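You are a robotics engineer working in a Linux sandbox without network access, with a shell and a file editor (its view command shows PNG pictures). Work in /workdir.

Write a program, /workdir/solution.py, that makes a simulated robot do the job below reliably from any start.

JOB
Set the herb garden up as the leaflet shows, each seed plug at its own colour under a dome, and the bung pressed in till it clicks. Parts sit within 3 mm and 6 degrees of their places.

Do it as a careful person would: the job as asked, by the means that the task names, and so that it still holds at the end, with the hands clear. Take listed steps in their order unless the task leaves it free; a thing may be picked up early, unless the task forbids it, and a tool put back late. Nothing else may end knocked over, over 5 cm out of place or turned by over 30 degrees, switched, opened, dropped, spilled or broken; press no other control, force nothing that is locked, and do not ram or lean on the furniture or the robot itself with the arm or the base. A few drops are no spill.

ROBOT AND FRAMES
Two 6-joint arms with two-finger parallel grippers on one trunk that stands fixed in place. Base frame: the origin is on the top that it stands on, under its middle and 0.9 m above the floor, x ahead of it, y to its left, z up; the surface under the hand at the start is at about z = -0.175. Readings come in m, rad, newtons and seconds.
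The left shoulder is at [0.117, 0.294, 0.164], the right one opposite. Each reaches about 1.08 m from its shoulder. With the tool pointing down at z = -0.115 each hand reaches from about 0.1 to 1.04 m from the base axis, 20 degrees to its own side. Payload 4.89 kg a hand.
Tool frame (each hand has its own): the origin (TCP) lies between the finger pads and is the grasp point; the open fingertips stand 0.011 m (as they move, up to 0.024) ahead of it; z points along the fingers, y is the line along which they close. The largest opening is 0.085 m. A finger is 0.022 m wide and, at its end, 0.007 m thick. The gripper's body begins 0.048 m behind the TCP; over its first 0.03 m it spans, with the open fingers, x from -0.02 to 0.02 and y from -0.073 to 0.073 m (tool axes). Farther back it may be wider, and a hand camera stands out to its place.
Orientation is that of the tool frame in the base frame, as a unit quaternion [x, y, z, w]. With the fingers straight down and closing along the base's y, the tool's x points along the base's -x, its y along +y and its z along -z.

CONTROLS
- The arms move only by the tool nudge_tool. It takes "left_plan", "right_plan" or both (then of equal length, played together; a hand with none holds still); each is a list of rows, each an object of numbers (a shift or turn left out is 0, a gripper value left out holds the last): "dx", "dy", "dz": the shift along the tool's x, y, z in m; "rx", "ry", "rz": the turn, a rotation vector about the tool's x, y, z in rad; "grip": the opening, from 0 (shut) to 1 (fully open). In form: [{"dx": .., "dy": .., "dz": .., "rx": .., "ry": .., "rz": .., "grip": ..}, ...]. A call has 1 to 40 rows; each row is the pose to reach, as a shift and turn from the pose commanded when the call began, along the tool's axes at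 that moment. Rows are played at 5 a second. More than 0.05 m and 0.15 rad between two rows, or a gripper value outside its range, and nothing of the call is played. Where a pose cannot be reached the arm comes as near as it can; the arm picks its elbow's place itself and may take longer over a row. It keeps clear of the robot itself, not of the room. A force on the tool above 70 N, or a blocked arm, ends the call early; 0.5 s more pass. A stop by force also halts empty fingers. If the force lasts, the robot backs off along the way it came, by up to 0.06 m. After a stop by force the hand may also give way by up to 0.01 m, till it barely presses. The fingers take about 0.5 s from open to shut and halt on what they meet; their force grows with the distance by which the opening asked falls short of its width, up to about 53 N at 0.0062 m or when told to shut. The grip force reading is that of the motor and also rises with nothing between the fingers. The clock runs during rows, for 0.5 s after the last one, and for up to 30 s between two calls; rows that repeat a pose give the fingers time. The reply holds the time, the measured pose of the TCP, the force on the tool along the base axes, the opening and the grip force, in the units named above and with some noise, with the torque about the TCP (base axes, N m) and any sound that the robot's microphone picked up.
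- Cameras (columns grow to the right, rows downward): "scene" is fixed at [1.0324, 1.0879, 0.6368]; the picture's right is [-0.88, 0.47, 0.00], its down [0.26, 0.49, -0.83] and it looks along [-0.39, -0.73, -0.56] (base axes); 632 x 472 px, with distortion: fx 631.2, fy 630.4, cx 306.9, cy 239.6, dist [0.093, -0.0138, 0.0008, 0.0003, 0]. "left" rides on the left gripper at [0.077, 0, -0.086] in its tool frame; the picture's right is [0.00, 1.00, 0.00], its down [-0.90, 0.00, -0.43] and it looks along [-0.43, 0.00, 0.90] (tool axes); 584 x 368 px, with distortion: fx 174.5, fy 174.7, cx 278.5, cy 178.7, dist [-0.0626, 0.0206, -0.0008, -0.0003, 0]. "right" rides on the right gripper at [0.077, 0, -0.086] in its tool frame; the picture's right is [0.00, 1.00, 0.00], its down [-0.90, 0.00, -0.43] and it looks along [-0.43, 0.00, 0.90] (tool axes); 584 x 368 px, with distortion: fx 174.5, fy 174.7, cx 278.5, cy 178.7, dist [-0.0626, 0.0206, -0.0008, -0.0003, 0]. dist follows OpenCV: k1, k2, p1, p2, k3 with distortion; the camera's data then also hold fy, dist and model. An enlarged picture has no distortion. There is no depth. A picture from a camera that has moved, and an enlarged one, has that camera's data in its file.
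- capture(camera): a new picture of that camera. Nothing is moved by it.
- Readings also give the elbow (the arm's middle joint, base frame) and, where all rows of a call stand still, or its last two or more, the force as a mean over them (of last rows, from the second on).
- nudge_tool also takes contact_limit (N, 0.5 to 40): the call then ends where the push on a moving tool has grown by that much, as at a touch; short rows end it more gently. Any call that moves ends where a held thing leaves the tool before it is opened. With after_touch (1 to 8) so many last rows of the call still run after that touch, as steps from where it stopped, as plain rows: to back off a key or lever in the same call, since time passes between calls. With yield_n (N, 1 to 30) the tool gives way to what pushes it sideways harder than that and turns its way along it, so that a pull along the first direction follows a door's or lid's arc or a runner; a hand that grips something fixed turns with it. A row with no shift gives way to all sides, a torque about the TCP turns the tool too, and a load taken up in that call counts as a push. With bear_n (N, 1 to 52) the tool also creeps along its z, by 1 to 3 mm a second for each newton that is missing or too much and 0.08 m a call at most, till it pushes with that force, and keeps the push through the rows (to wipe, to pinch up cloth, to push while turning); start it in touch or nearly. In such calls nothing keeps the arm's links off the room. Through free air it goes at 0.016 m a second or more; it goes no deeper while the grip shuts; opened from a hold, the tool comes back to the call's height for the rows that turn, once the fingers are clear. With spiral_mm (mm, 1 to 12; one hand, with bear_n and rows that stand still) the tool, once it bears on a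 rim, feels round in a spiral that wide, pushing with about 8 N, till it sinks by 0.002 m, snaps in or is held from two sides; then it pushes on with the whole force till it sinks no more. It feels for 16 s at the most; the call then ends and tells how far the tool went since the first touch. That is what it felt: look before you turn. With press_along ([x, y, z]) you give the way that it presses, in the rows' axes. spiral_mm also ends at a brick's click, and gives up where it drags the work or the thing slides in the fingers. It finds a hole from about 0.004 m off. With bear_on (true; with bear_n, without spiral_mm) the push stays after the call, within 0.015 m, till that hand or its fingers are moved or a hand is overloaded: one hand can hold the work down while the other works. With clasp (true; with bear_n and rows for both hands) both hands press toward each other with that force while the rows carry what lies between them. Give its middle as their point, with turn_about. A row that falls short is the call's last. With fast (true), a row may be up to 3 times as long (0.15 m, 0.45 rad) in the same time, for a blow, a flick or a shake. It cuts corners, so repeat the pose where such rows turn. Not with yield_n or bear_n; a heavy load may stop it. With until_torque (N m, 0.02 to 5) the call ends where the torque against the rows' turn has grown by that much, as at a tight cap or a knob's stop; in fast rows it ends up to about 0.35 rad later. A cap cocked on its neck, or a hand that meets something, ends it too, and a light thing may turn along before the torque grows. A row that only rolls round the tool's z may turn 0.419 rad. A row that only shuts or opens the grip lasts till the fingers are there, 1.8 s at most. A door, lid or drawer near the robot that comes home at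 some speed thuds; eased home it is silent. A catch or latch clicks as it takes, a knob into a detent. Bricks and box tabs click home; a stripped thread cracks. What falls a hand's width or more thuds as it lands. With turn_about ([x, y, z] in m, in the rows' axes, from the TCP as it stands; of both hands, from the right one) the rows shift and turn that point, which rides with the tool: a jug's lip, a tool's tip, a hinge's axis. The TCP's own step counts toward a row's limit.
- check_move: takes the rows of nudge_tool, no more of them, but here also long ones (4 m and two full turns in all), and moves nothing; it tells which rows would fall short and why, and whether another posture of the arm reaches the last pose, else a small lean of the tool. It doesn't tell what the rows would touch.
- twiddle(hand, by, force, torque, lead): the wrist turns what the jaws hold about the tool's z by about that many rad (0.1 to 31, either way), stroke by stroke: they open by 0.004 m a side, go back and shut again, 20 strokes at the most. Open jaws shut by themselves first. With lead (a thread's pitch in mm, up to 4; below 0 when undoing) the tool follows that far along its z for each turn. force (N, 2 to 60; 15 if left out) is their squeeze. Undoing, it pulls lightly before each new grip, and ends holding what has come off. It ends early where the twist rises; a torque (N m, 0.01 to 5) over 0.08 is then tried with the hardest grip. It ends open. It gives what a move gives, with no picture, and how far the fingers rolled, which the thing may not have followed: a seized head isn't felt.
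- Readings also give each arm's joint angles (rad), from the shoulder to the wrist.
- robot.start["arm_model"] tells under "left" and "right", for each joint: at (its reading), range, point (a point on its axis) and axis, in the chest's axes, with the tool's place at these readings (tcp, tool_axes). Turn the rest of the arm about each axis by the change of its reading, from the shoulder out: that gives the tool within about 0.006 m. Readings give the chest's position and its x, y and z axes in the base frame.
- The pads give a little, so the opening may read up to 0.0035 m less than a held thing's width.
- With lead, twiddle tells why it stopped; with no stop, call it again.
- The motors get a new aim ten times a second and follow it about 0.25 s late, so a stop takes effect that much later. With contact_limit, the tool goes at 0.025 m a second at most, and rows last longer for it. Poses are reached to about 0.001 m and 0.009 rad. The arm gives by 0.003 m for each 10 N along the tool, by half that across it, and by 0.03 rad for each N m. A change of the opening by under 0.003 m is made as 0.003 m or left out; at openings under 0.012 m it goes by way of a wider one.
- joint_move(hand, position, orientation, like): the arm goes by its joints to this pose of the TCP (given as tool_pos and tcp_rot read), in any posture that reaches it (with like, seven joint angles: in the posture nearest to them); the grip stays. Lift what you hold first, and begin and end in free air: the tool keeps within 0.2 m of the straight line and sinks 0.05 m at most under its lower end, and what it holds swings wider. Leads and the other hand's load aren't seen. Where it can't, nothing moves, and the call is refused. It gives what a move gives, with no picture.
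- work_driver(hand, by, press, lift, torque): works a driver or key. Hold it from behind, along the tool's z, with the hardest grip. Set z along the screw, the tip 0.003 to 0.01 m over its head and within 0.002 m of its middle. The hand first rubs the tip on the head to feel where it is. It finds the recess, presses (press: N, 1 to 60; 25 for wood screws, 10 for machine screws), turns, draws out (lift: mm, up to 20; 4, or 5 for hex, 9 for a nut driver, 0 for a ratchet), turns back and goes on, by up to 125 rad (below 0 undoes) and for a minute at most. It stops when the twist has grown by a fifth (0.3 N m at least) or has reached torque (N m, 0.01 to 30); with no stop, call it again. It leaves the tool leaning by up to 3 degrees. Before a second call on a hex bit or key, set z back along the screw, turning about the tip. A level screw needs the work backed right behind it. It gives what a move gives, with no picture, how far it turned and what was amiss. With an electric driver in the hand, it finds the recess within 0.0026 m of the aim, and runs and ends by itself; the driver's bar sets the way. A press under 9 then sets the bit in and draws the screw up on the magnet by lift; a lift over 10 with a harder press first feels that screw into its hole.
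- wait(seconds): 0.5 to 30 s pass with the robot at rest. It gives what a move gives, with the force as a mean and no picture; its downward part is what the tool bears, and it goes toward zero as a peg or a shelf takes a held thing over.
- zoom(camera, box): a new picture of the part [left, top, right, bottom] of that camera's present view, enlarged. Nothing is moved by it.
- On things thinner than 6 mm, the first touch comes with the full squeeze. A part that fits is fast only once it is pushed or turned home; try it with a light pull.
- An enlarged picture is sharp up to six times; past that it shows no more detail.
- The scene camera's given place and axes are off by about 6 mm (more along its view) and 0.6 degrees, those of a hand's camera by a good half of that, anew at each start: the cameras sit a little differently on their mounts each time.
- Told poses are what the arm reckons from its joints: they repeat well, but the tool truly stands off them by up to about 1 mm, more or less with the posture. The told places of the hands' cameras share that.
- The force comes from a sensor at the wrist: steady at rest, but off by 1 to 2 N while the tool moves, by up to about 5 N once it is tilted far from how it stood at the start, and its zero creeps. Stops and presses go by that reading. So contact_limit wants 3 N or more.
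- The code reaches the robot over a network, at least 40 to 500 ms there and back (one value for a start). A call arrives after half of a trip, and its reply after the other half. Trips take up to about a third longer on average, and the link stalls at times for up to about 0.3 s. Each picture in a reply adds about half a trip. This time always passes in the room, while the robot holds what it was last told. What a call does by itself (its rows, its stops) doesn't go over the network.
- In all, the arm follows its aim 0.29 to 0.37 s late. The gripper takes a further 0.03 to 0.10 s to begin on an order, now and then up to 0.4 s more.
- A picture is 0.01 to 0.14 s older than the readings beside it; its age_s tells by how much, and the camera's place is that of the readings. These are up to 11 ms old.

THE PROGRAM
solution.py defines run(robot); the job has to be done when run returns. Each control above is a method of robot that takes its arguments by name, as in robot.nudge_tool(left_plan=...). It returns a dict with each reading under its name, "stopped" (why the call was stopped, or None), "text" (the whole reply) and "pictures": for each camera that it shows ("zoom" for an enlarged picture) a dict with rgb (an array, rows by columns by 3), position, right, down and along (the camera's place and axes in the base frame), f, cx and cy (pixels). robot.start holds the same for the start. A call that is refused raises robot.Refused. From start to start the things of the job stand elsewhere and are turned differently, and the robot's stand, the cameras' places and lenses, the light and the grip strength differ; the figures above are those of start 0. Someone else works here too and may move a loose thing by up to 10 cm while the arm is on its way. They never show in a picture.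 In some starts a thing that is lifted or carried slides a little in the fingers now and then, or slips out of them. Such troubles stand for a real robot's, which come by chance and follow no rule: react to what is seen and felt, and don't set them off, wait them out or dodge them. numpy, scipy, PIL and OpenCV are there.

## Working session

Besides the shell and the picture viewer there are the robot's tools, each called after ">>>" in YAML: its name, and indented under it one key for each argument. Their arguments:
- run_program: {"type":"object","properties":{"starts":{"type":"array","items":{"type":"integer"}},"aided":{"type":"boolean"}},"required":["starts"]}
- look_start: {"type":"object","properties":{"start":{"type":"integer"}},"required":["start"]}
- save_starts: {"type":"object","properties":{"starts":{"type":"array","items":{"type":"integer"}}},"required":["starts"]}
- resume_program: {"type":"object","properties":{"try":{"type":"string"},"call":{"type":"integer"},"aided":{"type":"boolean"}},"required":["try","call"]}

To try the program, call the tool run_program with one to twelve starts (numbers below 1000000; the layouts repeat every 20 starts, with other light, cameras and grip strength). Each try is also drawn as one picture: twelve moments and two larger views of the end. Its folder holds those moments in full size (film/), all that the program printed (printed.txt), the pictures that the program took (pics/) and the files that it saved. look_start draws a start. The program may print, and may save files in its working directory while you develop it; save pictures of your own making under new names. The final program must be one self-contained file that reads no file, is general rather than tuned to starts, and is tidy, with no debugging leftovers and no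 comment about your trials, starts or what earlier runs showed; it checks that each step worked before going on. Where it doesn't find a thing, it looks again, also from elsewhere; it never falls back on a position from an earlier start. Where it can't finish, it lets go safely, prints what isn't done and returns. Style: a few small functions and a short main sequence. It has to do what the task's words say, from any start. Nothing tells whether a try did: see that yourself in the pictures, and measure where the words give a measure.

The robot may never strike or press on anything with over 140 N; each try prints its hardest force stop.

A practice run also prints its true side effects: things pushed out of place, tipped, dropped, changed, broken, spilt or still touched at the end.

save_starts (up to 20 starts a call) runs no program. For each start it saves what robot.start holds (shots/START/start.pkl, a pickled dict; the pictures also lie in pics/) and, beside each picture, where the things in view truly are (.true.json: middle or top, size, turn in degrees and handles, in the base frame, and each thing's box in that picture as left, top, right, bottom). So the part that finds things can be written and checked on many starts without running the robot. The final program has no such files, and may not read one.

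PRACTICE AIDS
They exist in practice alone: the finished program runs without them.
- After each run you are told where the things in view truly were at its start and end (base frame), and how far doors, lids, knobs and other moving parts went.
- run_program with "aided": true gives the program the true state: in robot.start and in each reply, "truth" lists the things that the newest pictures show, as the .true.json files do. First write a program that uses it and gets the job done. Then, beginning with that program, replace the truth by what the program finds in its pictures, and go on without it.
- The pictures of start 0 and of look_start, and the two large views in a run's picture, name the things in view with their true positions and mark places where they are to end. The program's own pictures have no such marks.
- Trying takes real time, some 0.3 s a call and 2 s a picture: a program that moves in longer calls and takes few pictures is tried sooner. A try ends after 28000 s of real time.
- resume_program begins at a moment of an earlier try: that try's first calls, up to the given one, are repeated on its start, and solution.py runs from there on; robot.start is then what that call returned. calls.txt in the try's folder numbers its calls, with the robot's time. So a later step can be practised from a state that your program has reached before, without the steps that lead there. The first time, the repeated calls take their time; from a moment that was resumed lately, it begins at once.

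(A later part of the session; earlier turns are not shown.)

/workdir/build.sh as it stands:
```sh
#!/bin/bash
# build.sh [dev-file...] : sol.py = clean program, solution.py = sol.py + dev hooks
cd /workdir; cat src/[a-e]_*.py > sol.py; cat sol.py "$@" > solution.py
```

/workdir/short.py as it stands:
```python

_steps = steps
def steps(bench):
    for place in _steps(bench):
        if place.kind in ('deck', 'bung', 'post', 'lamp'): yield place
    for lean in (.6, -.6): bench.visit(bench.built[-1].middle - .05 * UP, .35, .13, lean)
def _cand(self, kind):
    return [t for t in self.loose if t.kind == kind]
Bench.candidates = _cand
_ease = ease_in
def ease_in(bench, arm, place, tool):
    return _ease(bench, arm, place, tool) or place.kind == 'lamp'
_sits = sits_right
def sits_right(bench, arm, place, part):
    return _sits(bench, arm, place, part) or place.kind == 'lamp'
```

View /workdir/v/a.png

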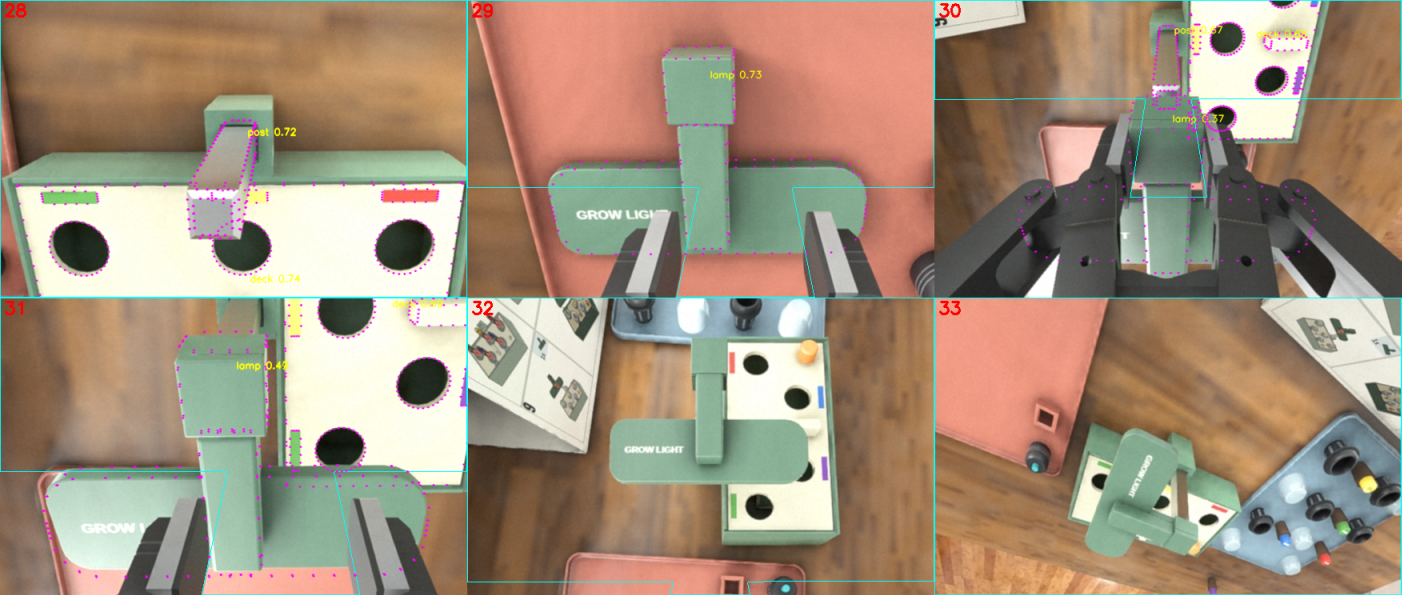

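```bash
cd /workdir && wc -l src/*.py dev.py short.py build.sh && cat src/a_kit.py
```

```text
  226 src/a_kit.py
  323 src/b_sight.py
  186 src/c_arm.py
  255 src/d_job.py
  370 src/e_main.py
   73 dev.py
   15 short.py
    3 build.sh
 1451 total
"""Sets up the herb garden: pump, deck, net cups, seed plugs, domes, bung, post and lamp.

Every part is found by fitting its outline to pictures of the hand cameras. It is measured
again in the fingers, eased into its place by touch and then checked by sight.
Lengths are in metres, except in the tables of shapes, which are in millimetres.
"""
from copy import copy
from dataclasses import dataclass
from itertools import permutations, product

import cv2
import numpy as np
from scipy.ndimage import maximum_filter
from scipy.spatial.transform import Rotation

MM = 0.001
PI = np.pi
UP = np.array([0., 0, 1])


class Stuck(Exception):
    """The job cannot go on."""


class Slipped(Exception):
    """A part has left the fingers; the arguments are the places where it may have fallen."""


# ---------------------------------------------------------------- frames

def frame(place=(0, 0, 0), turn=(0, 0, 0)):
    """The 4x4 frame with this origin and this rotation vector."""
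    result = np.eye(4)
    result[:3, :3] = cv2.Rodrigues(np.array(turn, float))[0]
    result[:3, 3] = place
    return result


def spin(yaw):
    return frame(turn=(0, 0, yaw))


def raised(pose, height):
    return frame((0, 0, height)) @ pose


def carry(pose, points):
    return np.asarray(points) @ pose[:3, :3].T + pose[:3, 3]


def turn_of(pose):
    return Rotation.from_matrix(pose[:3, :3]).as_rotvec()


def gap(pose, other):
    return np.linalg.norm(pose[:3, 3] - other[:3, 3])


def wrap(angle):
    return (angle + PI) % (2 * PI) - PI


inverse = np.linalg.inv


# ---------------------------------------------------------------- the kit

# hue, its tolerance (degrees), least and most saturation, least and most brightness
COLOURS = {
    'sage': (142, 38, .12, .5, .15, 1), 'cream': (0, 360, 0, .28, .45, 1),
    'black': (0, 360, 0, .6, 0, .2), 'dark': (0, 360, 0, .8, 0, .55),
    'teal': (184, 16, .25, 1, .4, 1), 'orange': (33, 14, .48, 1, .62, 1),
    'green': (112, 20, .28, 1, .35, 1), 'yellow': (52, 12, .42, 1, .55, 1),
    'red': (2, 12, .58, 1, .45, 1), 'purple': (272, 24, .28, 1, .3, 1),
    'blue': (219, 11, .45, 1, .4, 1), 'pale': (0, 360, 0, .3, .3, 1),
    'any': (0, 360, 0, 1, 0, 1),
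}
SEEDS = ('green', 'yellow', 'red', 'purple', 'blue')


def block(colour, width, depth, z0, z1, x=0, y=0, corner=0, wall=0):
    """An upright prism: a rectangle grown by a radius that may change from z0 to z1."""
    return [x, y, width / 2 - corner, depth / 2 - corner, corner, corner, z0, z1, wall], colour


def cone(colour, r0, r1, z0, z1, x=0, y=0, wall=0):
    return [x, y, 0, 0, r0, r1, z0, z1, wall], colour


def outline(x, y, half_x, half_y, radius, z):
    """Points with tangents round a rounded rectangle."""
    rows = []
    for k, (out, half) in enumerate([(half_x, half_y), (half_y, half_x)] * 2):
        normal, along = np.exp(.5j * PI * k), np.exp(.5j * PI * (k + 1))
        count = int(np.clip(half / (5 * MM), 4, 14))
        for s in np.linspace(-half, half, count + 2)[1:-1] if half else ():
            rows.append((normal * (out + radius) + along * s, along))
        count = 4 if half_x or radius < 6 * MM else 8
        for a in np.exp(.5j * PI * (np.arange(count) + .5) / count) if radius > 0 else ():
            rows.append((normal * (out + radius * a) + along * half, along * a))
    return np.array([[x + p.real, y + p.imag, z, t.real, t.imag, 0] for p, t in rows])


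def line(start, end, pitch):
    start, end = np.array(start), np.array(end)
    length = np.linalg.norm(end - start)
    steps = np.linspace(0, 1, int(np.clip(length / pitch, 3, 16)) + 2)[1:-1, None]
    return np.hstack([start + steps * (end - start), 0 * steps + (end - start) / length])


class Shape:
    """A part as a list of prisms. Flat ones are marks and holes."""

    def __init__(self, *pieces, turns=0, lean=0):
        self.prisms = np.array([piece[0] for piece in pieces], float) * MM
        self.colours = [list(COLOURS).index(piece[1]) for piece in pieces]
        self.solids = self.prisms[self.prisms[:, 7] > self.prisms[:, 6]]
        self.turns = turns      # ways round in which it looks the same; 0 for a round part
        self.stance = frame(turn=(lean, 0, 0))
        self.rims = np.vstack([self.tinted(rim, k) for k, p in enumerate(self.prisms) for rim in self.edges_of(*p)])
        self.rims = self.rims[np.unique(self.rims[:, :3].round(5), axis=0, return_index=True)[1]]
        self.crown = np.array([carry(spin(k), (.7 * self.prisms[-1, 5], 0, self.prisms[-1, 7])) for k in range(6)])
        self.radius = np.hypot(*self.rims[:, :2].T).max()
        self.pitch = np.clip(self.radius / 12, 2 * MM, 10 * MM)
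        self.middle = (self.rims[:, :3].min(0) + self.rims[:, :3].max(0)) / 2

    @staticmethod
    def edges_of(x, y, half_x, half_y, r0, r1, z0, z1, _):
        yield outline(x, y, half_x, half_y, r0, z0)
        yield outline(x, y, half_x, half_y, r1, z1)
        for a, b in product((x - half_x, x + half_x), (y - half_y, y + half_y)) if z1 > z0 and not r0 else ():
            yield line((a, b, z0), (a, b, z1), 8 * MM)

    def tinted(self, edge, prism):
        return np.c_[edge, np.full(len(edge), self.colours[prism])]

    def edges(self, eye):
        """Rows of point, tangent and colour: the rims, and the flanks of round pieces as the eye sees them."""
        rows = [self.rims]
        for k, (x, y, half_x, _, r0, r1, z0, z1, _) in enumerate(self.prisms):
            if half_x or z1 - z0 < 5 * MM:
                continue
            sight = complex(eye[0] - x, eye[1] - y)
            cosine = (r0 + (r1 - r0) * (eye[2] - z0) / (z1 - z0)) / max(abs(sight), 1e-6)
            for side in (-1, 1) if abs(cosine) < 1 else ():
                u = sight / abs(sight) * np.exp(1j * side * np.arccos(cosine))
                rows.append(self.tinted(line((x + r0 * u.real, y + r0 * u.imag, z0),
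                                             (x + r1 * u.real, y + r1 * u.imag, z1), 3 * MM), k))
        return np.vstack(rows)

    def distance(self, points):
        """From each point to the solid; below zero inside it."""
        x, y, half_x, half_y, r0, r1, z0, z1, wall = self.solids.T
        px, py, pz = (points[..., k, None] for k in range(3))
        dx, dy = abs(px - x) - half_x, abs(py - y) - half_y
        side = np.hypot(np.maximum(dx, 0), np.maximum(dy, 0)) + np.minimum(np.maximum(dx, dy), 0)
        side -= r0 + (r1 - r0) * np.clip((pz - z0) / (z1 - z0), 0, 1)
        side = np.where(wall > 0, abs(side + wall / 2) - wall / 2, side)
        end = np.maximum(z0 - pz, pz - z1)
        return (np.hypot(np.maximum(side, 0), np.maximum(end, 0)) + np.minimum(np.maximum(side, end), 0)).min(-1)


HOLES = [(-92, 24), (0, 24), (92, 24), (-46, -26), (46, -26)]
MARKS = [(x, 54 * np.sign(y)) for x, y in HOLES]
BUNG_HOLE, CRADLE, SOCKET = (100, -38), (-60, 0), (0, 83)

SHAPES = {
    'tank': Shape(block('sage', 252, 132, 0, 70, wall=2), block('sage', 241.6, 121.6, 67, 67),
                  block('sage', 234, 114, 62, 62), block('sage', 34, 34, 0, 70, *SOCKET, wall=7.15),
                  block('sage', 19.3, 19.3, 70, 70, *SOCKET), block('cream', 42, 42, 13, 22, *CRADLE, wall=2),
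                  block('cream', 33.4, 33.4, 20.6, 20.6, *CRADLE), turns=1),
    'deck': Shape(block('cream', 240, 120, 0, 6), block('cream', 11, 33, 6, 25.5, 0, -29),
                  cone('cream', 7.7, 7.7, 6, 6, *BUNG_HOLE), *[cone('cream', 16.5, 16.5, 6, 6, *h) for h in HOLES],
                  *[block('cream', 30, 7, 6, 6, *m) for m in MARKS], turns=1),
    'lamp': Shape(block('sage', 30, 30, 0, 26), block('sage', 21.5, 69, 0, 25, 0, -49.5),
                  block('sage', 170, 55, 0, 9, 0, -72, corner=20.5), turns=1),
    'post': Shape(block('any', 16, 16, 0, 142.7), block('pale', 11.8, 11.8, 145.5, 145.5), turns=4),
    'leaflet': Shape(block('pale', 420, 300, -1, 0, 0, 156), turns=1, lean=1.035),
    'pump': Shape(cone('dark', 16, 16, 0, 32), cone('dark', 16, 13, 32, 36), cone('teal', 4, 4, 36, 43)),
    'cup': Shape(cone('dark', 12.5, 15, 0, 31), cone('dark', 22.4, 22.4, 31.5, 32.5), cone('dark', 18.7, 18.7, 32.5, 38.5),
                 cone('dark', 18.7, 16.9, 38.5, 41.3), cone('black', 14.6, 14.6, 41.3, 41.3)),
    'dome': Shape(cone('pale', 22.3, 22.3, 0, 19), cone('pale', 22.3, 15.9, 19, 32.3), cone('pale', 11.8, 11.8, 32.3, 32.3)),
    'bung': Shape(cone('orange', 7.4, 7.4, 0, 6), cone('orange', 11, 11, 6, 19.5), cone('orange', 11, 9.1, 19.5, 22.3)),
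    **{seed: Shape(cone('dark', 9.7, 12.3, 0, 36), cone(seed, 8.5, 8.5, 36, 53.1), cone(seed, 8.5, 7.6, 53.1, 54.4))
       for seed in SEEDS},
}


@dataclass(eq=False)
class Thing:
    kind: str
    pose: np.ndarray
    score: float = 0

    @property
    def shape(self):
        return SHAPES[self.kind]

    @property
    def middle(self):
        return carry(self.pose, self.shape.middle)

    @property
    def tilt(self):
        return np.arccos(np.clip(self.pose[2, 2], -1, 1))

    def points(self):
        return carry(self.pose, self.shape.rims[:, :3])

    def distance(self, points):
        return self.shape.distance(carry(inverse(self.pose), points))

    def hides(self, points, sight, spread):
        """Which of the rising lines of sight from these points pass through the thing or close by it."""
        heights = self.points()[:, 2]
        enter, leave = (np.clip((z - points[:, 2:]) / np.maximum(sight[:, 2:], .05), MM, .3)
                        for z in (heights.min(), heights.max()))
        steps = enter + (leave - enter) * np.linspace(0, 1, 24) ** 2
        return (self.distance(points[:, None] + sight[:, None] * steps[..., None]) < spread * steps - .15 * MM).any(1)

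    def overlaps(self, other):
        """Whether this thing's axis runs into the other."""
        axis = carry(self.pose, np.linspace(.1, .9, 7)[:, None] * UP * self.shape.rims[:, 2].max())
        return other.distance(axis).min() < 2 * MM
```

```bash
cd /workdir && cat src/b_sight.py
```

```text
# ---------------------------------------------------------------- sight

# likely errors: shift along x, y, z, turn about x, y, z, size, and squeeze along y
STANDING = np.array([20 * MM, 20 * MM, 3 * MM, 0, 0, .2, 0, 0])
LOOSE = np.array([20 * MM, 20 * MM, 3 * MM, 0, 0, .2, .02, 0])
FALLEN = np.array([20 * MM, 20 * MM, 20 * MM, .3, .3, .3, 0, 0])
SEATED = np.array([4 * MM, 4 * MM, 0, 0, 0, .02, 0, 0])
PLACED = np.array([2 * MM, 2 * MM, 2 * MM, .03, .03, .03, .01, 0])
IN_HAND = np.array([1.5 * MM, .5 * MM, 3 * MM, .01, .06, .01, .03, .1])
MOUNTING = np.array([4 * MM, 4 * MM, 8 * MM, .008, .008, .008])


def finger_reach(opening):
    """How far the fingertips stand ahead of the TCP."""
    return np.interp(opening / MM, (0, 13, 26, 43, 60, 85), (24.1, 24.6, 23.9, 22.4, 19.3, 11.1)) * MM


def grain(image, floor):
    """Per pixel, the doubled direction of the edge's normal as a complex number; its size is near 1 on a clear edge."""
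    x, y = cv2.Sobel(image, -1, 1, 0, scale=1 / 8), cv2.Sobel(image, -1, 0, 1, scale=1 / 8)
    xx, yy, xy = (cv2.GaussianBlur(cv2.transform(a * b, np.ones((1, 3))), (0, 0), .9) for a, b in ((x, x), (y, y), (x, y)))
    return (xx - yy + 2j * xy) / (xx + yy + floor)


class View:
    """A picture of a hand camera. The correction to its told frame is shared by all its pictures."""

    def __init__(self, picture, tool, opening, correction):
        self.told = np.eye(4)
        self.told[:3] = np.transpose([picture[key] for key in ('right', 'down', 'along', 'position')])
        self.correction = correction
        self.focus = np.array([picture['f'], picture.get('fy', picture['f'])])
        self.centre = np.array([picture['cx'], picture['cy']])
        self.bend = picture.get('dist', np.zeros(5))
        rgb = np.asarray(picture['rgb'], np.float32) / 255
        self.size = np.array(rgb.shape[1::-1])
        self.image = cv2.GaussianBlur(np.sqrt(rgb) * 255, (0, 0), .8)
        self.hsv = cv2.cvtColor(cv2.GaussianBlur(rgb, (0, 0), .8), cv2.COLOR_RGB2HSV)
        self.clear = self.past_fingers(inverse(tool) @ self.told, opening)
        hue, saturation, value = self.hsv.transpose(2, 0, 1)
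        self.masks = np.dstack([(abs((hue - h + 180) % 360 - 180) <= spread) & (s0 <= saturation) & (saturation <= s1)
                                & (v0 <= value) & (value <= v1 + .01) for h, spread, s0, s1, v0, v1 in COLOURS.values()])
        self.near = cv2.dilate(self.masks.astype(np.uint8), np.ones((5, 5), np.uint8))
        self.grain = grain(self.image, 4)

    def past_fingers(self, mount, opening):
        """The pixels whose line of sight passes the gripper."""
        u, v = np.meshgrid(*map(np.arange, self.size))
        rays = np.dstack([(np.dstack([u, v]) - self.centre) / self.focus, np.ones(u.shape)]) @ mount[:3, :3].T
        length = (mount[0, 3] - 15 * MM) / np.maximum(-rays[..., 0], 1e-6)
        y, z = 1.4 * length * rays[..., 1], mount[2, 3] + length * rays[..., 2]
        return (z > finger_reach(opening) + 3 * MM) | ((abs(y) < opening / 2) & (z > -30 * MM))

    def plain(self):
        """The same picture with colours left out of account, which glare and shade would spoil."""
        view = copy(self)
        view.near = np.ones_like(self.near)
        return view

    def without(self, things):
        """The same picture with the edges of these things struck out."""
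        struck = np.zeros(self.clear.shape, np.uint8)
        for thing in things:
            points, tangents, _ = self.facing(thing, [other for other in things if other is not thing])
            ends = self.project(points[:, None] + tangents[:, None] * np.array([[-1], [1]]) * thing.shape.pitch)
            cv2.polylines(struck, np.int32(np.clip(ends, -1e4, 1e4).round()), False, 1, 4)
        view = copy(self)
        view.near = self.near * (1 - struck)[..., None]
        return view

    @property
    def pose(self):
        return self.told @ frame(self.correction[:3], self.correction[3:])

    def project(self, points):
        local = carry(inverse(self.pose), points)
        flat = local[..., :2] / np.maximum(local[..., 2:], MM)
        if self.bend[0]:
            k1, k2, p1, p2, _ = self.bend
            square = (flat ** 2).sum(-1, keepdims=True)
            flat = flat * (1 + k1 * square + k2 * square ** 2 + 2 * (flat @ (p2, p1))[..., None]) + square * (p2, p1)
        return flat * self.focus + self.centre

    def read(self, pixels, *layer):
        """The index of these pixels and whether each shows the room."""
        inside = np.clip(pixels, 2, self.size - 3)
        u, v = np.moveaxis(np.rint(inside).astype(int), -1, 0)
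        return (v, u), self.clear[v, u] & (inside == pixels).all(-1)

    def sample(self, layers, points):
        index, seen = self.read(self.project(points))
        return layers[index], seen

    def pixel(self, point):
        """The size of a pixel at this point."""
        return max(carry(inverse(self.pose), point)[2], .05) / self.focus[0]

    def facing(self, thing, others=()):
        """Points, tangents and colours of the edges that face the camera."""
        eye = self.pose[:3, 3]
        rows = thing.shape.edges(carry(inverse(thing.pose), eye))
        points = carry(thing.pose, rows[:, :3])
        sight = (eye - points) / np.linalg.norm(eye - points, axis=1, keepdims=True)
        free = ~np.any([other.hides(points, sight, .03 * (other is not thing)) for other in (thing, *others)], axis=0)
        return points[free], rows[free, 3:6] @ thing.pose[:3, :3].T, rows[free, 6].astype(int)

    def edges(self, thing, others=()):
        """The same, with the normals in the picture in place of the tangents."""
        points, tangents, colours = self.facing(thing, others)
        along = self.project(points + 1e-4 * tangents) - self.project(points)
        return points, np.exp(1j * np.arctan2(along[:, 0], -along[:, 1])), colours

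    def evidence(self, pixels, normals, colours):
        """How clearly each pixel shows an edge of that direction and colour, and whether it is in view."""
        index, seen = self.read(pixels)
        return (self.grain[index] / normals ** 2).real * self.near[(*index, colours)] * seen, seen

    def match(self, thing, width, others):
        """Shifts the thing's edges as a whole onto the picture's, then pairs each point with an edge near it."""
        points, normals, colours = self.edges(thing, others)
        pixels = self.project(points)
        width = np.clip(width / self.pixel(thing.pose[:3, 3]), 1.5, 60)
        if width > 3 and len(points):
            spokes = pixels - pixels.mean(0)
            spokes /= np.linalg.norm(spokes, axis=1).max() + 1
            moves = np.array(list(product(*[np.linspace(-1, 1, 2 * min(int(width / 1.5), n) + 1) for n in (12, 12, 3)])))
            trials = pixels + width * (moves[:, None, :2] + .6 * moves[:, None, 2:] * spokes)
            scores = self.evidence(trials[:, ::2], normals[::2], colours[::2])[0].sum(1)
            pixels, width = trials[np.argmax(scores * (1 - .1 * (moves ** 2).sum(1)))], max(3, width / 3)
        seen = self.read(pixels)[1]
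        points, pixels, normals = points[seen], pixels[seen], normals[seen]
        steps = np.arange(-np.ceil(width) - 1, np.ceil(width) + 1.1, .5)
        probes = (pixels @ (1, 1j))[:, None] + normals[:, None] * (steps[:, None] + (-1.5j, 0, 1.5j)).ravel()
        if not len(points):
            return points, pixels, pixels, np.zeros(0)
        profile = cv2.remap(self.image, np.float32(probes.real), np.float32(probes.imag), cv2.INTER_LINEAR,
                            borderMode=cv2.BORDER_REPLICATE).reshape(len(points), -1, 3, 3).mean(2)
        slope, steps = np.linalg.norm(profile[:, 2:] - profile[:, :-2], axis=2), steps[1:-1]
        best = np.clip(np.argmax(slope * np.exp(-.7 * (steps / width) ** 2), axis=1), 1, len(steps) - 2)
        before, peak, after = (slope[np.arange(len(points)), best + k] for k in (-1, 0, 1))
        offset = steps[best] + .5 * np.clip(.5 * (before - after) / np.minimum(before - 2 * peak + after, -1e-6), -1, 1)
        normals = np.c_[normals.real, normals.imag]
        weights = peak ** 2 / (peak ** 2 + 25) * (peak >= np.maximum(before, after))
        return carry(inverse(thing.pose), points), pixels + offset[:, None] * normals, normals, weights


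def judge(thing, views, others=(), doubt=.15):
    """How well the pictures show the thing, from 0 to 1. The doubt counts against one that is mostly out of view."""
    total = np.zeros(2)
    for view in views:
        points, normals, colours = view.edges(thing, others)
        count = max(len(points), .3 * len(thing.shape.rims))
        total += np.sum(view.evidence(view.project(points), normals, colours), axis=1) / count
    return total[0] / (total[1] + doubt * len(views))


def all_round(thing, view, others):
    """Like judge for one picture, but with edges of every direction counting alike."""
    points, normals, colours = view.edges(thing, others)
    evidence, seen = view.evidence(view.project(points), normals, colours)
    weights = seen / (((normals[:, None] / normals[seen]) ** 2).real > .7).sum(1).clip(4)
    return weights @ evidence / (weights.sum() + .1) * min(seen.sum() / (.2 * len(thing.shape.rims)), 1)


def crowned(shape, views, places):
    """For a round part that stands at these places, the share of the pictures that show the colour of its top."""
    if shape.turns:
        return 1
    shown, seen = np.swapaxes([view.sample(view.near[..., shape.colours[-1]], places[..., None, :] + shape.crown)
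                               for view in views], 0, 1)
    return np.minimum(2 * (shown * seen).mean(-1), 1).sum(0) / np.maximum(seen.any(-1).sum(0), 1)


def fit(thing, views, widths, freedom, others=(), pivot=None, camera=None):
    """Moves the thing onto its edges, which are sought within ever smaller widths (mm).

    Freedom holds its likely errors about the pivot. A camera's correction, if given, is fitted along with it.
    """
    first = thing.pose
    pivot = frame(first[:3, 3]) if pivot is None else pivot
    scale = np.r_[freedom, [] if camera is None else MOUNTING]
    scale[5] *= thing.shape.turns > 0 or abs(first[2, 2]) < .9
    state = np.r_[np.zeros(8), [] if camera is None else camera / MOUNTING]

    def apply(change):
        size = np.diag(1 + change[6] * np.array([1, 1, 1, 0]) - (0, change[7], 0, 0))
        thing.pose = pivot @ frame(change[:3], change[3:6]) @ size @ inverse(pivot) @ first
        if camera is not None:
            camera[:] = change[8:]

    def misfit(state):
        apply(state * scale)
        return np.concatenate([((view.project(carry(thing.pose, points)) - pixels) * normals).sum(1)
                               for view, (points, pixels, normals, _) in zip(views, pairs)])

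    for width in widths:
        pairs = [view.match(thing, width * MM, others) for view in views]
        strength = np.concatenate([pair[3] for pair in pairs])
        slack = np.concatenate([np.full(len(pair[3]), max(.6, .15 * width * MM / view.pixel(first[:3, 3])))
                                for view, pair in zip(views, pairs)])
        slopes = np.transpose([misfit(state + step) - misfit(state) for step in 1e-3 * np.eye(len(state))]) / 1e-3
        for _ in range(5):
            error = misfit(state)
            weighted = slopes.T * strength / (slack ** 2 + error ** 2) / 4
            state = state - np.linalg.solve(weighted @ slopes + np.eye(len(state)), weighted @ error + state)
        apply(state * scale)
    thing.score = judge(thing, views, others)
    state[6:8] = 0
    apply(state * scale)
    return thing


def ground(centre, reach, step, height):
    """A square grid of points at one height."""
    x, y = np.meshgrid(*[np.arange(c - reach, c + reach + step / 2, step) for c in centre[:2]])
    return np.dstack([x, y, np.full(x.shape, height)])


def around(centre, reach):
    """The corners of a level square."""
    return ground(centre, reach, 2 * reach, centre[2]).reshape(-1, 3)


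def table_height(views, guess):
    """The height at which the pictures agree best."""
    def agreement(height):
        grid = ground(np.mean([view.pose[:3, 3] for view in views], axis=0), .55, 5 * MM, height)
        total = count = 0
        for view in views:
            colour, seen = view.sample(cv2.GaussianBlur(view.image, (0, 0), 1), grid)
            detail = colour - cv2.GaussianBlur(colour, (0, 0), 2)
            total = total + detail / (np.linalg.norm(detail, axis=2, keepdims=True) + 2) * seen[..., None]
            count = count + (np.linalg.norm(detail, axis=2) / (np.linalg.norm(detail, axis=2) + 2) * seen) ** 2
        return ((total ** 2).sum() - count.sum()) / count.sum()
    return max(guess + np.arange(-.2, .2, 5 * MM), key=agreement)


def edge_map(views, grid, colour):
    """The grain of the level plane through the grid, beside one colour, as a mean over the pictures."""
    total, count = 0, .3 * np.sqrt(len(views))
    for view in views:
        pixels = np.float32(view.project(grid))
        seen = view.read(pixels)[1]
        if seen.any():
            stretch = np.median(np.linalg.norm(np.gradient(pixels, axis=0), axis=2)[seen])
            image = cv2.GaussianBlur(view.image, (0, 0), stretch / 2)
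            near = cv2.blur(np.float32(view.near[..., colour]), (int(2 * stretch) | 1,) * 2)
            total = total + grain(cv2.remap(image, pixels, None, cv2.INTER_LINEAR, borderMode=cv2.BORDER_REPLICATE), 12) \
                * (cv2.remap(near, pixels, None, cv2.INTER_NEAREST) > .1) * seen
            count = count + seen
    return np.complex64(total / count * np.ones(grid.shape[:2]))


def correlate(field, offsets, tangents):
    """For each cell of an edge map, the support for edges at these offsets from it."""
    cells, along = np.rint(offsets[:, :2]).astype(int), tangents[:, :2] @ (1, 1j)
    half = abs(cells).max(initial=0)
    kernel = np.zeros((2 * half + 1,) * 2, np.complex64)
    np.add.at(kernel, (cells[:, 1] + half, cells[:, 0] + half), -np.exp(2j * np.angle(along)))
    return sum(cv2.filter2D(part(field).copy(), -1, part(kernel).copy(), borderType=cv2.BORDER_CONSTANT)
               for part in (np.real, np.imag))


def find(kind, views, level, count, centre=(.45, 0), reach=.8):
    """Candidates for things of one kind that stand on the level, the likeliest first."""
    shape = SHAPES[kind]
    step = np.clip(shape.radius / 24, 2 * MM, 9 * MM)
    model = Thing(kind, shape.stance)
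    points, tangents = model.points(), shape.rims[:, 3:6] @ shape.stance[:3, :3].T
    heights = np.round(points[:, 2] / (2 * step)) * 2 * step
    usable = (abs(tangents[:, 2]) < .1) & (model.distance(points + 2 * MM * UP) > .5 * MM)
    yaws = np.arange(0, 2 * PI / shape.turns, 1.3 * step / shape.radius) if shape.turns else [0]
    grid = ground(centre, reach, step, level)
    scores = np.zeros((len(yaws), *grid.shape[:2]), np.float32)
    for height, colour in set(zip(heights[usable], shape.rims[usable, 6])):
        group = usable & (heights == height) & (shape.rims[:, 6] == colour)
        field = edge_map(views, grid + (0, 0, points[group, 2].mean()), int(colour))
        for score, yaw in zip(scores, yaws):
            score += correlate(field, carry(spin(yaw), points[group]) / step, carry(spin(yaw), tangents[group]))
    scores *= crowned(shape, views, grid) / usable.sum()
    peaks = np.argwhere((scores == maximum_filter(scores, (len(yaws) // 8 + 1, 7, 7), mode='wrap')) & (scores > .1))
    found = [Thing(kind, frame(grid[row, column], (0, 0, yaws[turn])) @ shape.stance)
             for turn, row, column in peaks[np.argsort(-scores[tuple(peaks.T)])[:count]]]
    for thing in found:
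        fit(thing, views, max(shape.radius / MM, 20) / np.array([6, 12, 24, 48, 80]), STANDING)
        thing.score *= crowned(shape, views, thing.pose[:3, 3])
    return sorted(found, key=lambda thing: -thing.score)


def tumbles(kind, step):
    """The ways in which a part may lie after a fall."""
    shape = SHAPES[kind]
    angle = 2.5 * step / np.linalg.norm(shape.rims[:, :3] - shape.middle, axis=1).max()
    for tilt in {'post': (PI / 2, 1.3, 1), 'deck': (0,), 'lamp': (0,)}.get(kind, np.linspace(0, PI, int(PI / angle) + 1)):
        count = int(2 * PI / angle * (1 if shape.turns else np.sin(tilt))) + 1
        for yaw in np.arange(count) * 2 * PI / count:
            yield spin(yaw) @ frame(turn=(0, tilt, 0)) @ frame(-shape.middle)


def find_fallen(kind, view, centre, reach, count):
    """Rough candidates for a part that lies in any way with its middle at about the centre's height."""
    step, eye = (3 if SHAPES[kind].turns else 1.7) * MM, view.pose[:3, 3]
    grid = ground(centre, reach, step, centre[2])
    fields = {colour: edge_map([view], grid, colour) for colour in set(SHAPES[kind].colours)}

    def flat(points):
        return (eye + (points - eye) * (centre[2] - eye[2]) / (points[:, 2:] - eye[2]) - centre) / step

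    turns, scores = list(tumbles(kind, step)), []
    for turn in turns:
        points, tangents, colours = view.facing(Thing(kind, frame(centre) @ turn))
        offsets, tangents = flat(points), flat(points + 1e-4 * tangents) - flat(points)
        scores.append(np.mean([correlate(fields[c], offsets[colours == c], tangents[colours == c]) / (sum(colours == c) + 10)
                               for c in fields], axis=0))
    best, found = np.max(scores, axis=0), []
    peaks = np.argwhere((best == maximum_filter(best, 5)) & (best > .1))
    for row, column in peaks[np.argsort(-best[tuple(peaks.T)])[:count]]:
        rays = [(point - eye) / np.linalg.norm(point - eye) for point in (centre, grid[row, column])]
        turn = turns[np.argmax([score[row, column] for score in scores])]
        swing = np.cross(*rays) * (not SHAPES[kind].turns)
        found.append(Thing(kind, frame(grid[row, column], swing) @ turn, best[row, column]))
    return found
```

```bash
cd /workdir && cat src/c_arm.py
```

```text
# ---------------------------------------------------------------- arms

DOWN = np.diag([-1., 1, -1, 1])
WIDEST = .0852
GIVE = np.array([.15, .15, .3]) * MM     # of a hand that points down, for each newton


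def pointing(place, yaw, lean=0):
    """A tool frame that points down, leant about the line along which the fingers close."""
    return frame(place, (0, 0, yaw)) @ frame(turn=(0, lean, 0)) @ DOWN


def heading(pose):
    return np.arctan2(-pose[0, 1], pose[1, 1])


def lean_of(pose):
    return np.arctan2(pose[2, 0], -pose[2, 2])


def between(start, end, step, angle=.13):
    """Poses along the straight way from start (left out) to end."""
    change = inverse(start) @ end
    turn = turn_of(change)
    count = int(max(np.linalg.norm(change[:3, 3]) / step, np.linalg.norm(turn) / angle)) + 1
    return [start @ frame(change[:3, 3] * k / count, turn * k / count) for k in range(1, count + 1)]


def row(change):
    return dict(zip(('dx', 'dy', 'dz', 'rx', 'ry', 'rz'), np.r_[change[:3, 3], turn_of(change)].tolist()))


def gripper_balls(opening):
    """Balls (x, y, z, radius) that cover the gripper and its camera, in the tool frame."""
    half, tip = opening / MM / 2, finger_reach(opening) / MM
    finger = [(half, tip), (half + 7, tip), (half + 13, tip - 7), (half + 13, tip - 18), (half + 13, tip - 29),
              (half + 13, tip - 40), (half + 22, tip - 43), (half + 31, tip - 47)]
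    balls = [(x, side * y, z, 0) for x in (-11, 0, 11) for side in (-1, 1) for y, z in finger]
    balls += [(0, side * y, z, 20) for side in (-1, 1) for y, z in ((half + 14, tip - 62), (50, -70), (50, -92))]
    balls += [(0, 0, -70, 22), (0, 0, -115, 42), (-40, 0, -110, 28), (55, 0, -108, 30), (82, 0, -104, 32)]
    return np.array(balls) * MM


class Arm:
    """One arm. Both share the dictionary of newest readings."""

    def __init__(self, robot, name, readings):
        self.robot, self.name, self.readings = robot, name, readings
        self.side = 1 if name == 'left' else -1
        self.base = np.add(robot.start['chest position'], robot.start['arm_model'][name]['point'][0])
        self.correction = np.zeros(6)
        self.lens = View(robot.start['pictures'][name], self.pose, self.opening, np.zeros(6))
        self.mount = inverse(self.pose) @ self.lens.told
        self.rests = []                 # poses out of the other arm's way, each with its balls
        self.held = self.hold = None    # the thing in the fingers and its frame in the tool's
        self.grasp = self.origin = None
        self.clicked = False

    @property
    def pose(self):
        result = frame(self.readings[self.name + '_tool_pos'])
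        result[:3, :3] = Rotation.from_quat(self.readings[self.name + '_tcp_rot']).as_matrix()
        return result

    @property
    def opening(self):
        return self.readings[self.name + '_opening']

    @property
    def force(self):
        return np.array(self.readings[self.name + '_wrist_force'])

    def balls(self, tool, opening):
        """Balls that cover the arm with the tool at this pose, and the wrist's roll; None out of reach."""
        wrist = tool[:3, 3] - .242 * tool[:3, 2]
        span = wrist - self.base
        if np.hypot(*span[:2]) < .25:
            return None
        swing = np.arctan2(span[1], span[0]) + self.side * np.arcsin(.1333 / np.hypot(*span[:2]))
        out = np.array([np.cos(swing), np.sin(swing), 0])
        inward = self.side * np.cross(out, UP)
        link = self.side * np.cross(inward, tool[:3, 2])
        link /= np.linalg.norm(link)
        knuckle = wrist - .1 * link
        reach = complex((knuckle - self.base) @ out, knuckle[2] - self.base[2])
        roll = np.arctan2(link @ tool[:3, 1], -link @ tool[:3, 0])
        if not .2 < abs(reach) < .8 or abs(roll) > 2.9:
            return None
        rise = np.angle(reach) + np.arccos((abs(reach) ** 2 + .425 ** 2 - .392 ** 2) / (2 * .425 * abs(reach)))
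        elbow = self.base + .425 * (np.cos(rise) * out + np.sin(rise) * UP)
        limbs = [(wrist, tool[:3, 3] - .15 * tool[:3, 2], .05), (knuckle + .015 * inward, wrist, .058),
                 (knuckle - .15 * inward, knuckle, .058), (elbow, knuckle - .127 * inward, .058),
                 (self.base + .138 * inward, elbow + .138 * inward, .072), (self.base, self.base + .16 * inward, .08)]
        hand = gripper_balls(opening)
        return np.vstack([np.c_[carry(tool, hand[:, :3]), hand[:, 3]]]
                         + [np.c_[np.linspace(a, b, 6), np.full(6, r)] for a, b, r in limbs]), roll

    def sweep(self, start, end):
        """Poses along an arc round the arm's base, with the wrist rolling within its range."""
        def polar(pose):
            place = complex(*(pose[:2, 3] - self.base[:2]))
            swing = np.angle(place) + self.side * np.arcsin(min(.1333 / abs(place), 1))
            return np.r_[np.angle(place), abs(place), pose[2, 3], swing + wrap(heading(pose) - swing),
                         turn_of(spin(-heading(pose)) @ pose @ DOWN)]
        a, b = polar(start), polar(end)
        change = abs(b - a)
        count = int(max((change[0] * max(a[1], b[1]) + change[1] + change[2]) / .04, change[3:].sum() / .135)) + 1
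        return [frame((self.base[0] + r * np.cos(az), self.base[1] + r * np.sin(az), z), (0, 0, yaw))
                @ frame(turn=tilt) @ DOWN for az, r, z, yaw, *tilt in np.linspace(a, b, count + 1)[1:]]

    def nudge(self, rows, **options):
        before = self.pose
        reply = self.robot.nudge_tool(**{self.name + '_plan': rows}, **options)
        self.readings.update(reply)
        self.clicked |= any(sound in reply.get('heard', '') for sound in ('snap', 'click'))
        if self.held and not self.grasp.is_made(self.opening):
            middle, self.held = self.hold[:3] @ (*self.held.shape.middle, 1), None
            raise Slipped(carry(self.pose, middle), carry(before, middle))
        return reply

    def follow(self, poses, opening=None, **options):
        """Plays the poses and tells whether it got through them."""
        size = 38 if options else 20
        for first in range(0, len(poses), size):
            part = between(self.pose, poses[first], .045, .145) + poses[first + 1:first + size]
            rows = [row(inverse(self.pose) @ pose) for pose in part]
            if opening is not None:
                rows[0]['grip'] = float(np.clip(opening / WIDEST, 0, 1))
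            if self.nudge(rows, **options)['stopped'] or gap(self.pose, part[-1]) > 15 * MM:
                return False
        return True

    def move(self, goal, opening=None):
        return self.follow(between(self.pose, goal, .03) + [goal] * 2, opening)

    def settle(self, goal):
        """Moves to the goal and takes out what is left of the error."""
        for _ in range(3):
            if not self.move(goal) or (gap(self.pose, goal) < .3 * MM
                                       and np.linalg.norm(turn_of(inverse(goal) @ self.pose)) < .004):
                break

    def feel(self, goal, force, step=2 * MM):
        """Goes slowly to the goal and tells whether it met something on the way."""
        return not self.follow(between(self.pose, goal, step), contact_limit=force)

    def grip(self, opening):
        self.nudge([{'grip': float(np.clip(opening / WIDEST, 0, 1))}] * 2)

    def wiggle(self):
        """Feels round for the mouth of the hole on whose rim the held part stands."""
        self.nudge([{}] * 2, bear_n=10, spiral_mm=3, press_along=(-self.pose[2, :3]).tolist())

    def press(self):
        """Presses down ever harder until there is a click, and keeps the tool from wandering under the load."""
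        spot, zero = self.pose[:3, 3], self.force

        def push(newtons):
            shift = GIVE * (self.force - zero - newtons * UP) + (spot - self.pose[:3, 3]) * (1, 1, 0)
            self.nudge([row(frame(shift @ self.pose[:3, :3]))] * 2)

        for newtons in range(7, 57, 7):
            if not self.clicked:
                push(newtons)
        push(0)
        push(0)

    def look(self, points=None):
        """A picture of the hand's camera, enlarged round the points if any are given."""
        if points is None:
            picture = self.robot.capture(camera=self.name)['pictures'][self.name]
        else:
            self.lens.told = self.pose @ self.mount
            size, pixels = self.lens.size, np.clip(self.lens.project(points), 0, self.lens.size)
            half = size * np.clip(((np.ptp(pixels, axis=0) + 12) / size).max(), 1 / 6, 1) / 2
            middle = np.clip((pixels.min(0) + pixels.max(0)) / 2, half, size - half)
            box = np.rint(np.r_[middle - half, middle + half]).astype(int).tolist()
            picture = self.robot.zoom(camera=self.name, box=box)['pictures']['zoom']
        return View(picture, self.pose, self.opening, self.correction)

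    def viewpoint(self, target, distance, yaw, lean=0):
        """The tool pose from which the camera sees the target clear of the fingers."""
        tool = pointing((0, 0, 0), yaw, lean)
        return frame(target - carry(tool @ self.mount, distance * np.array([0, -.34, .94]))) @ tool
```

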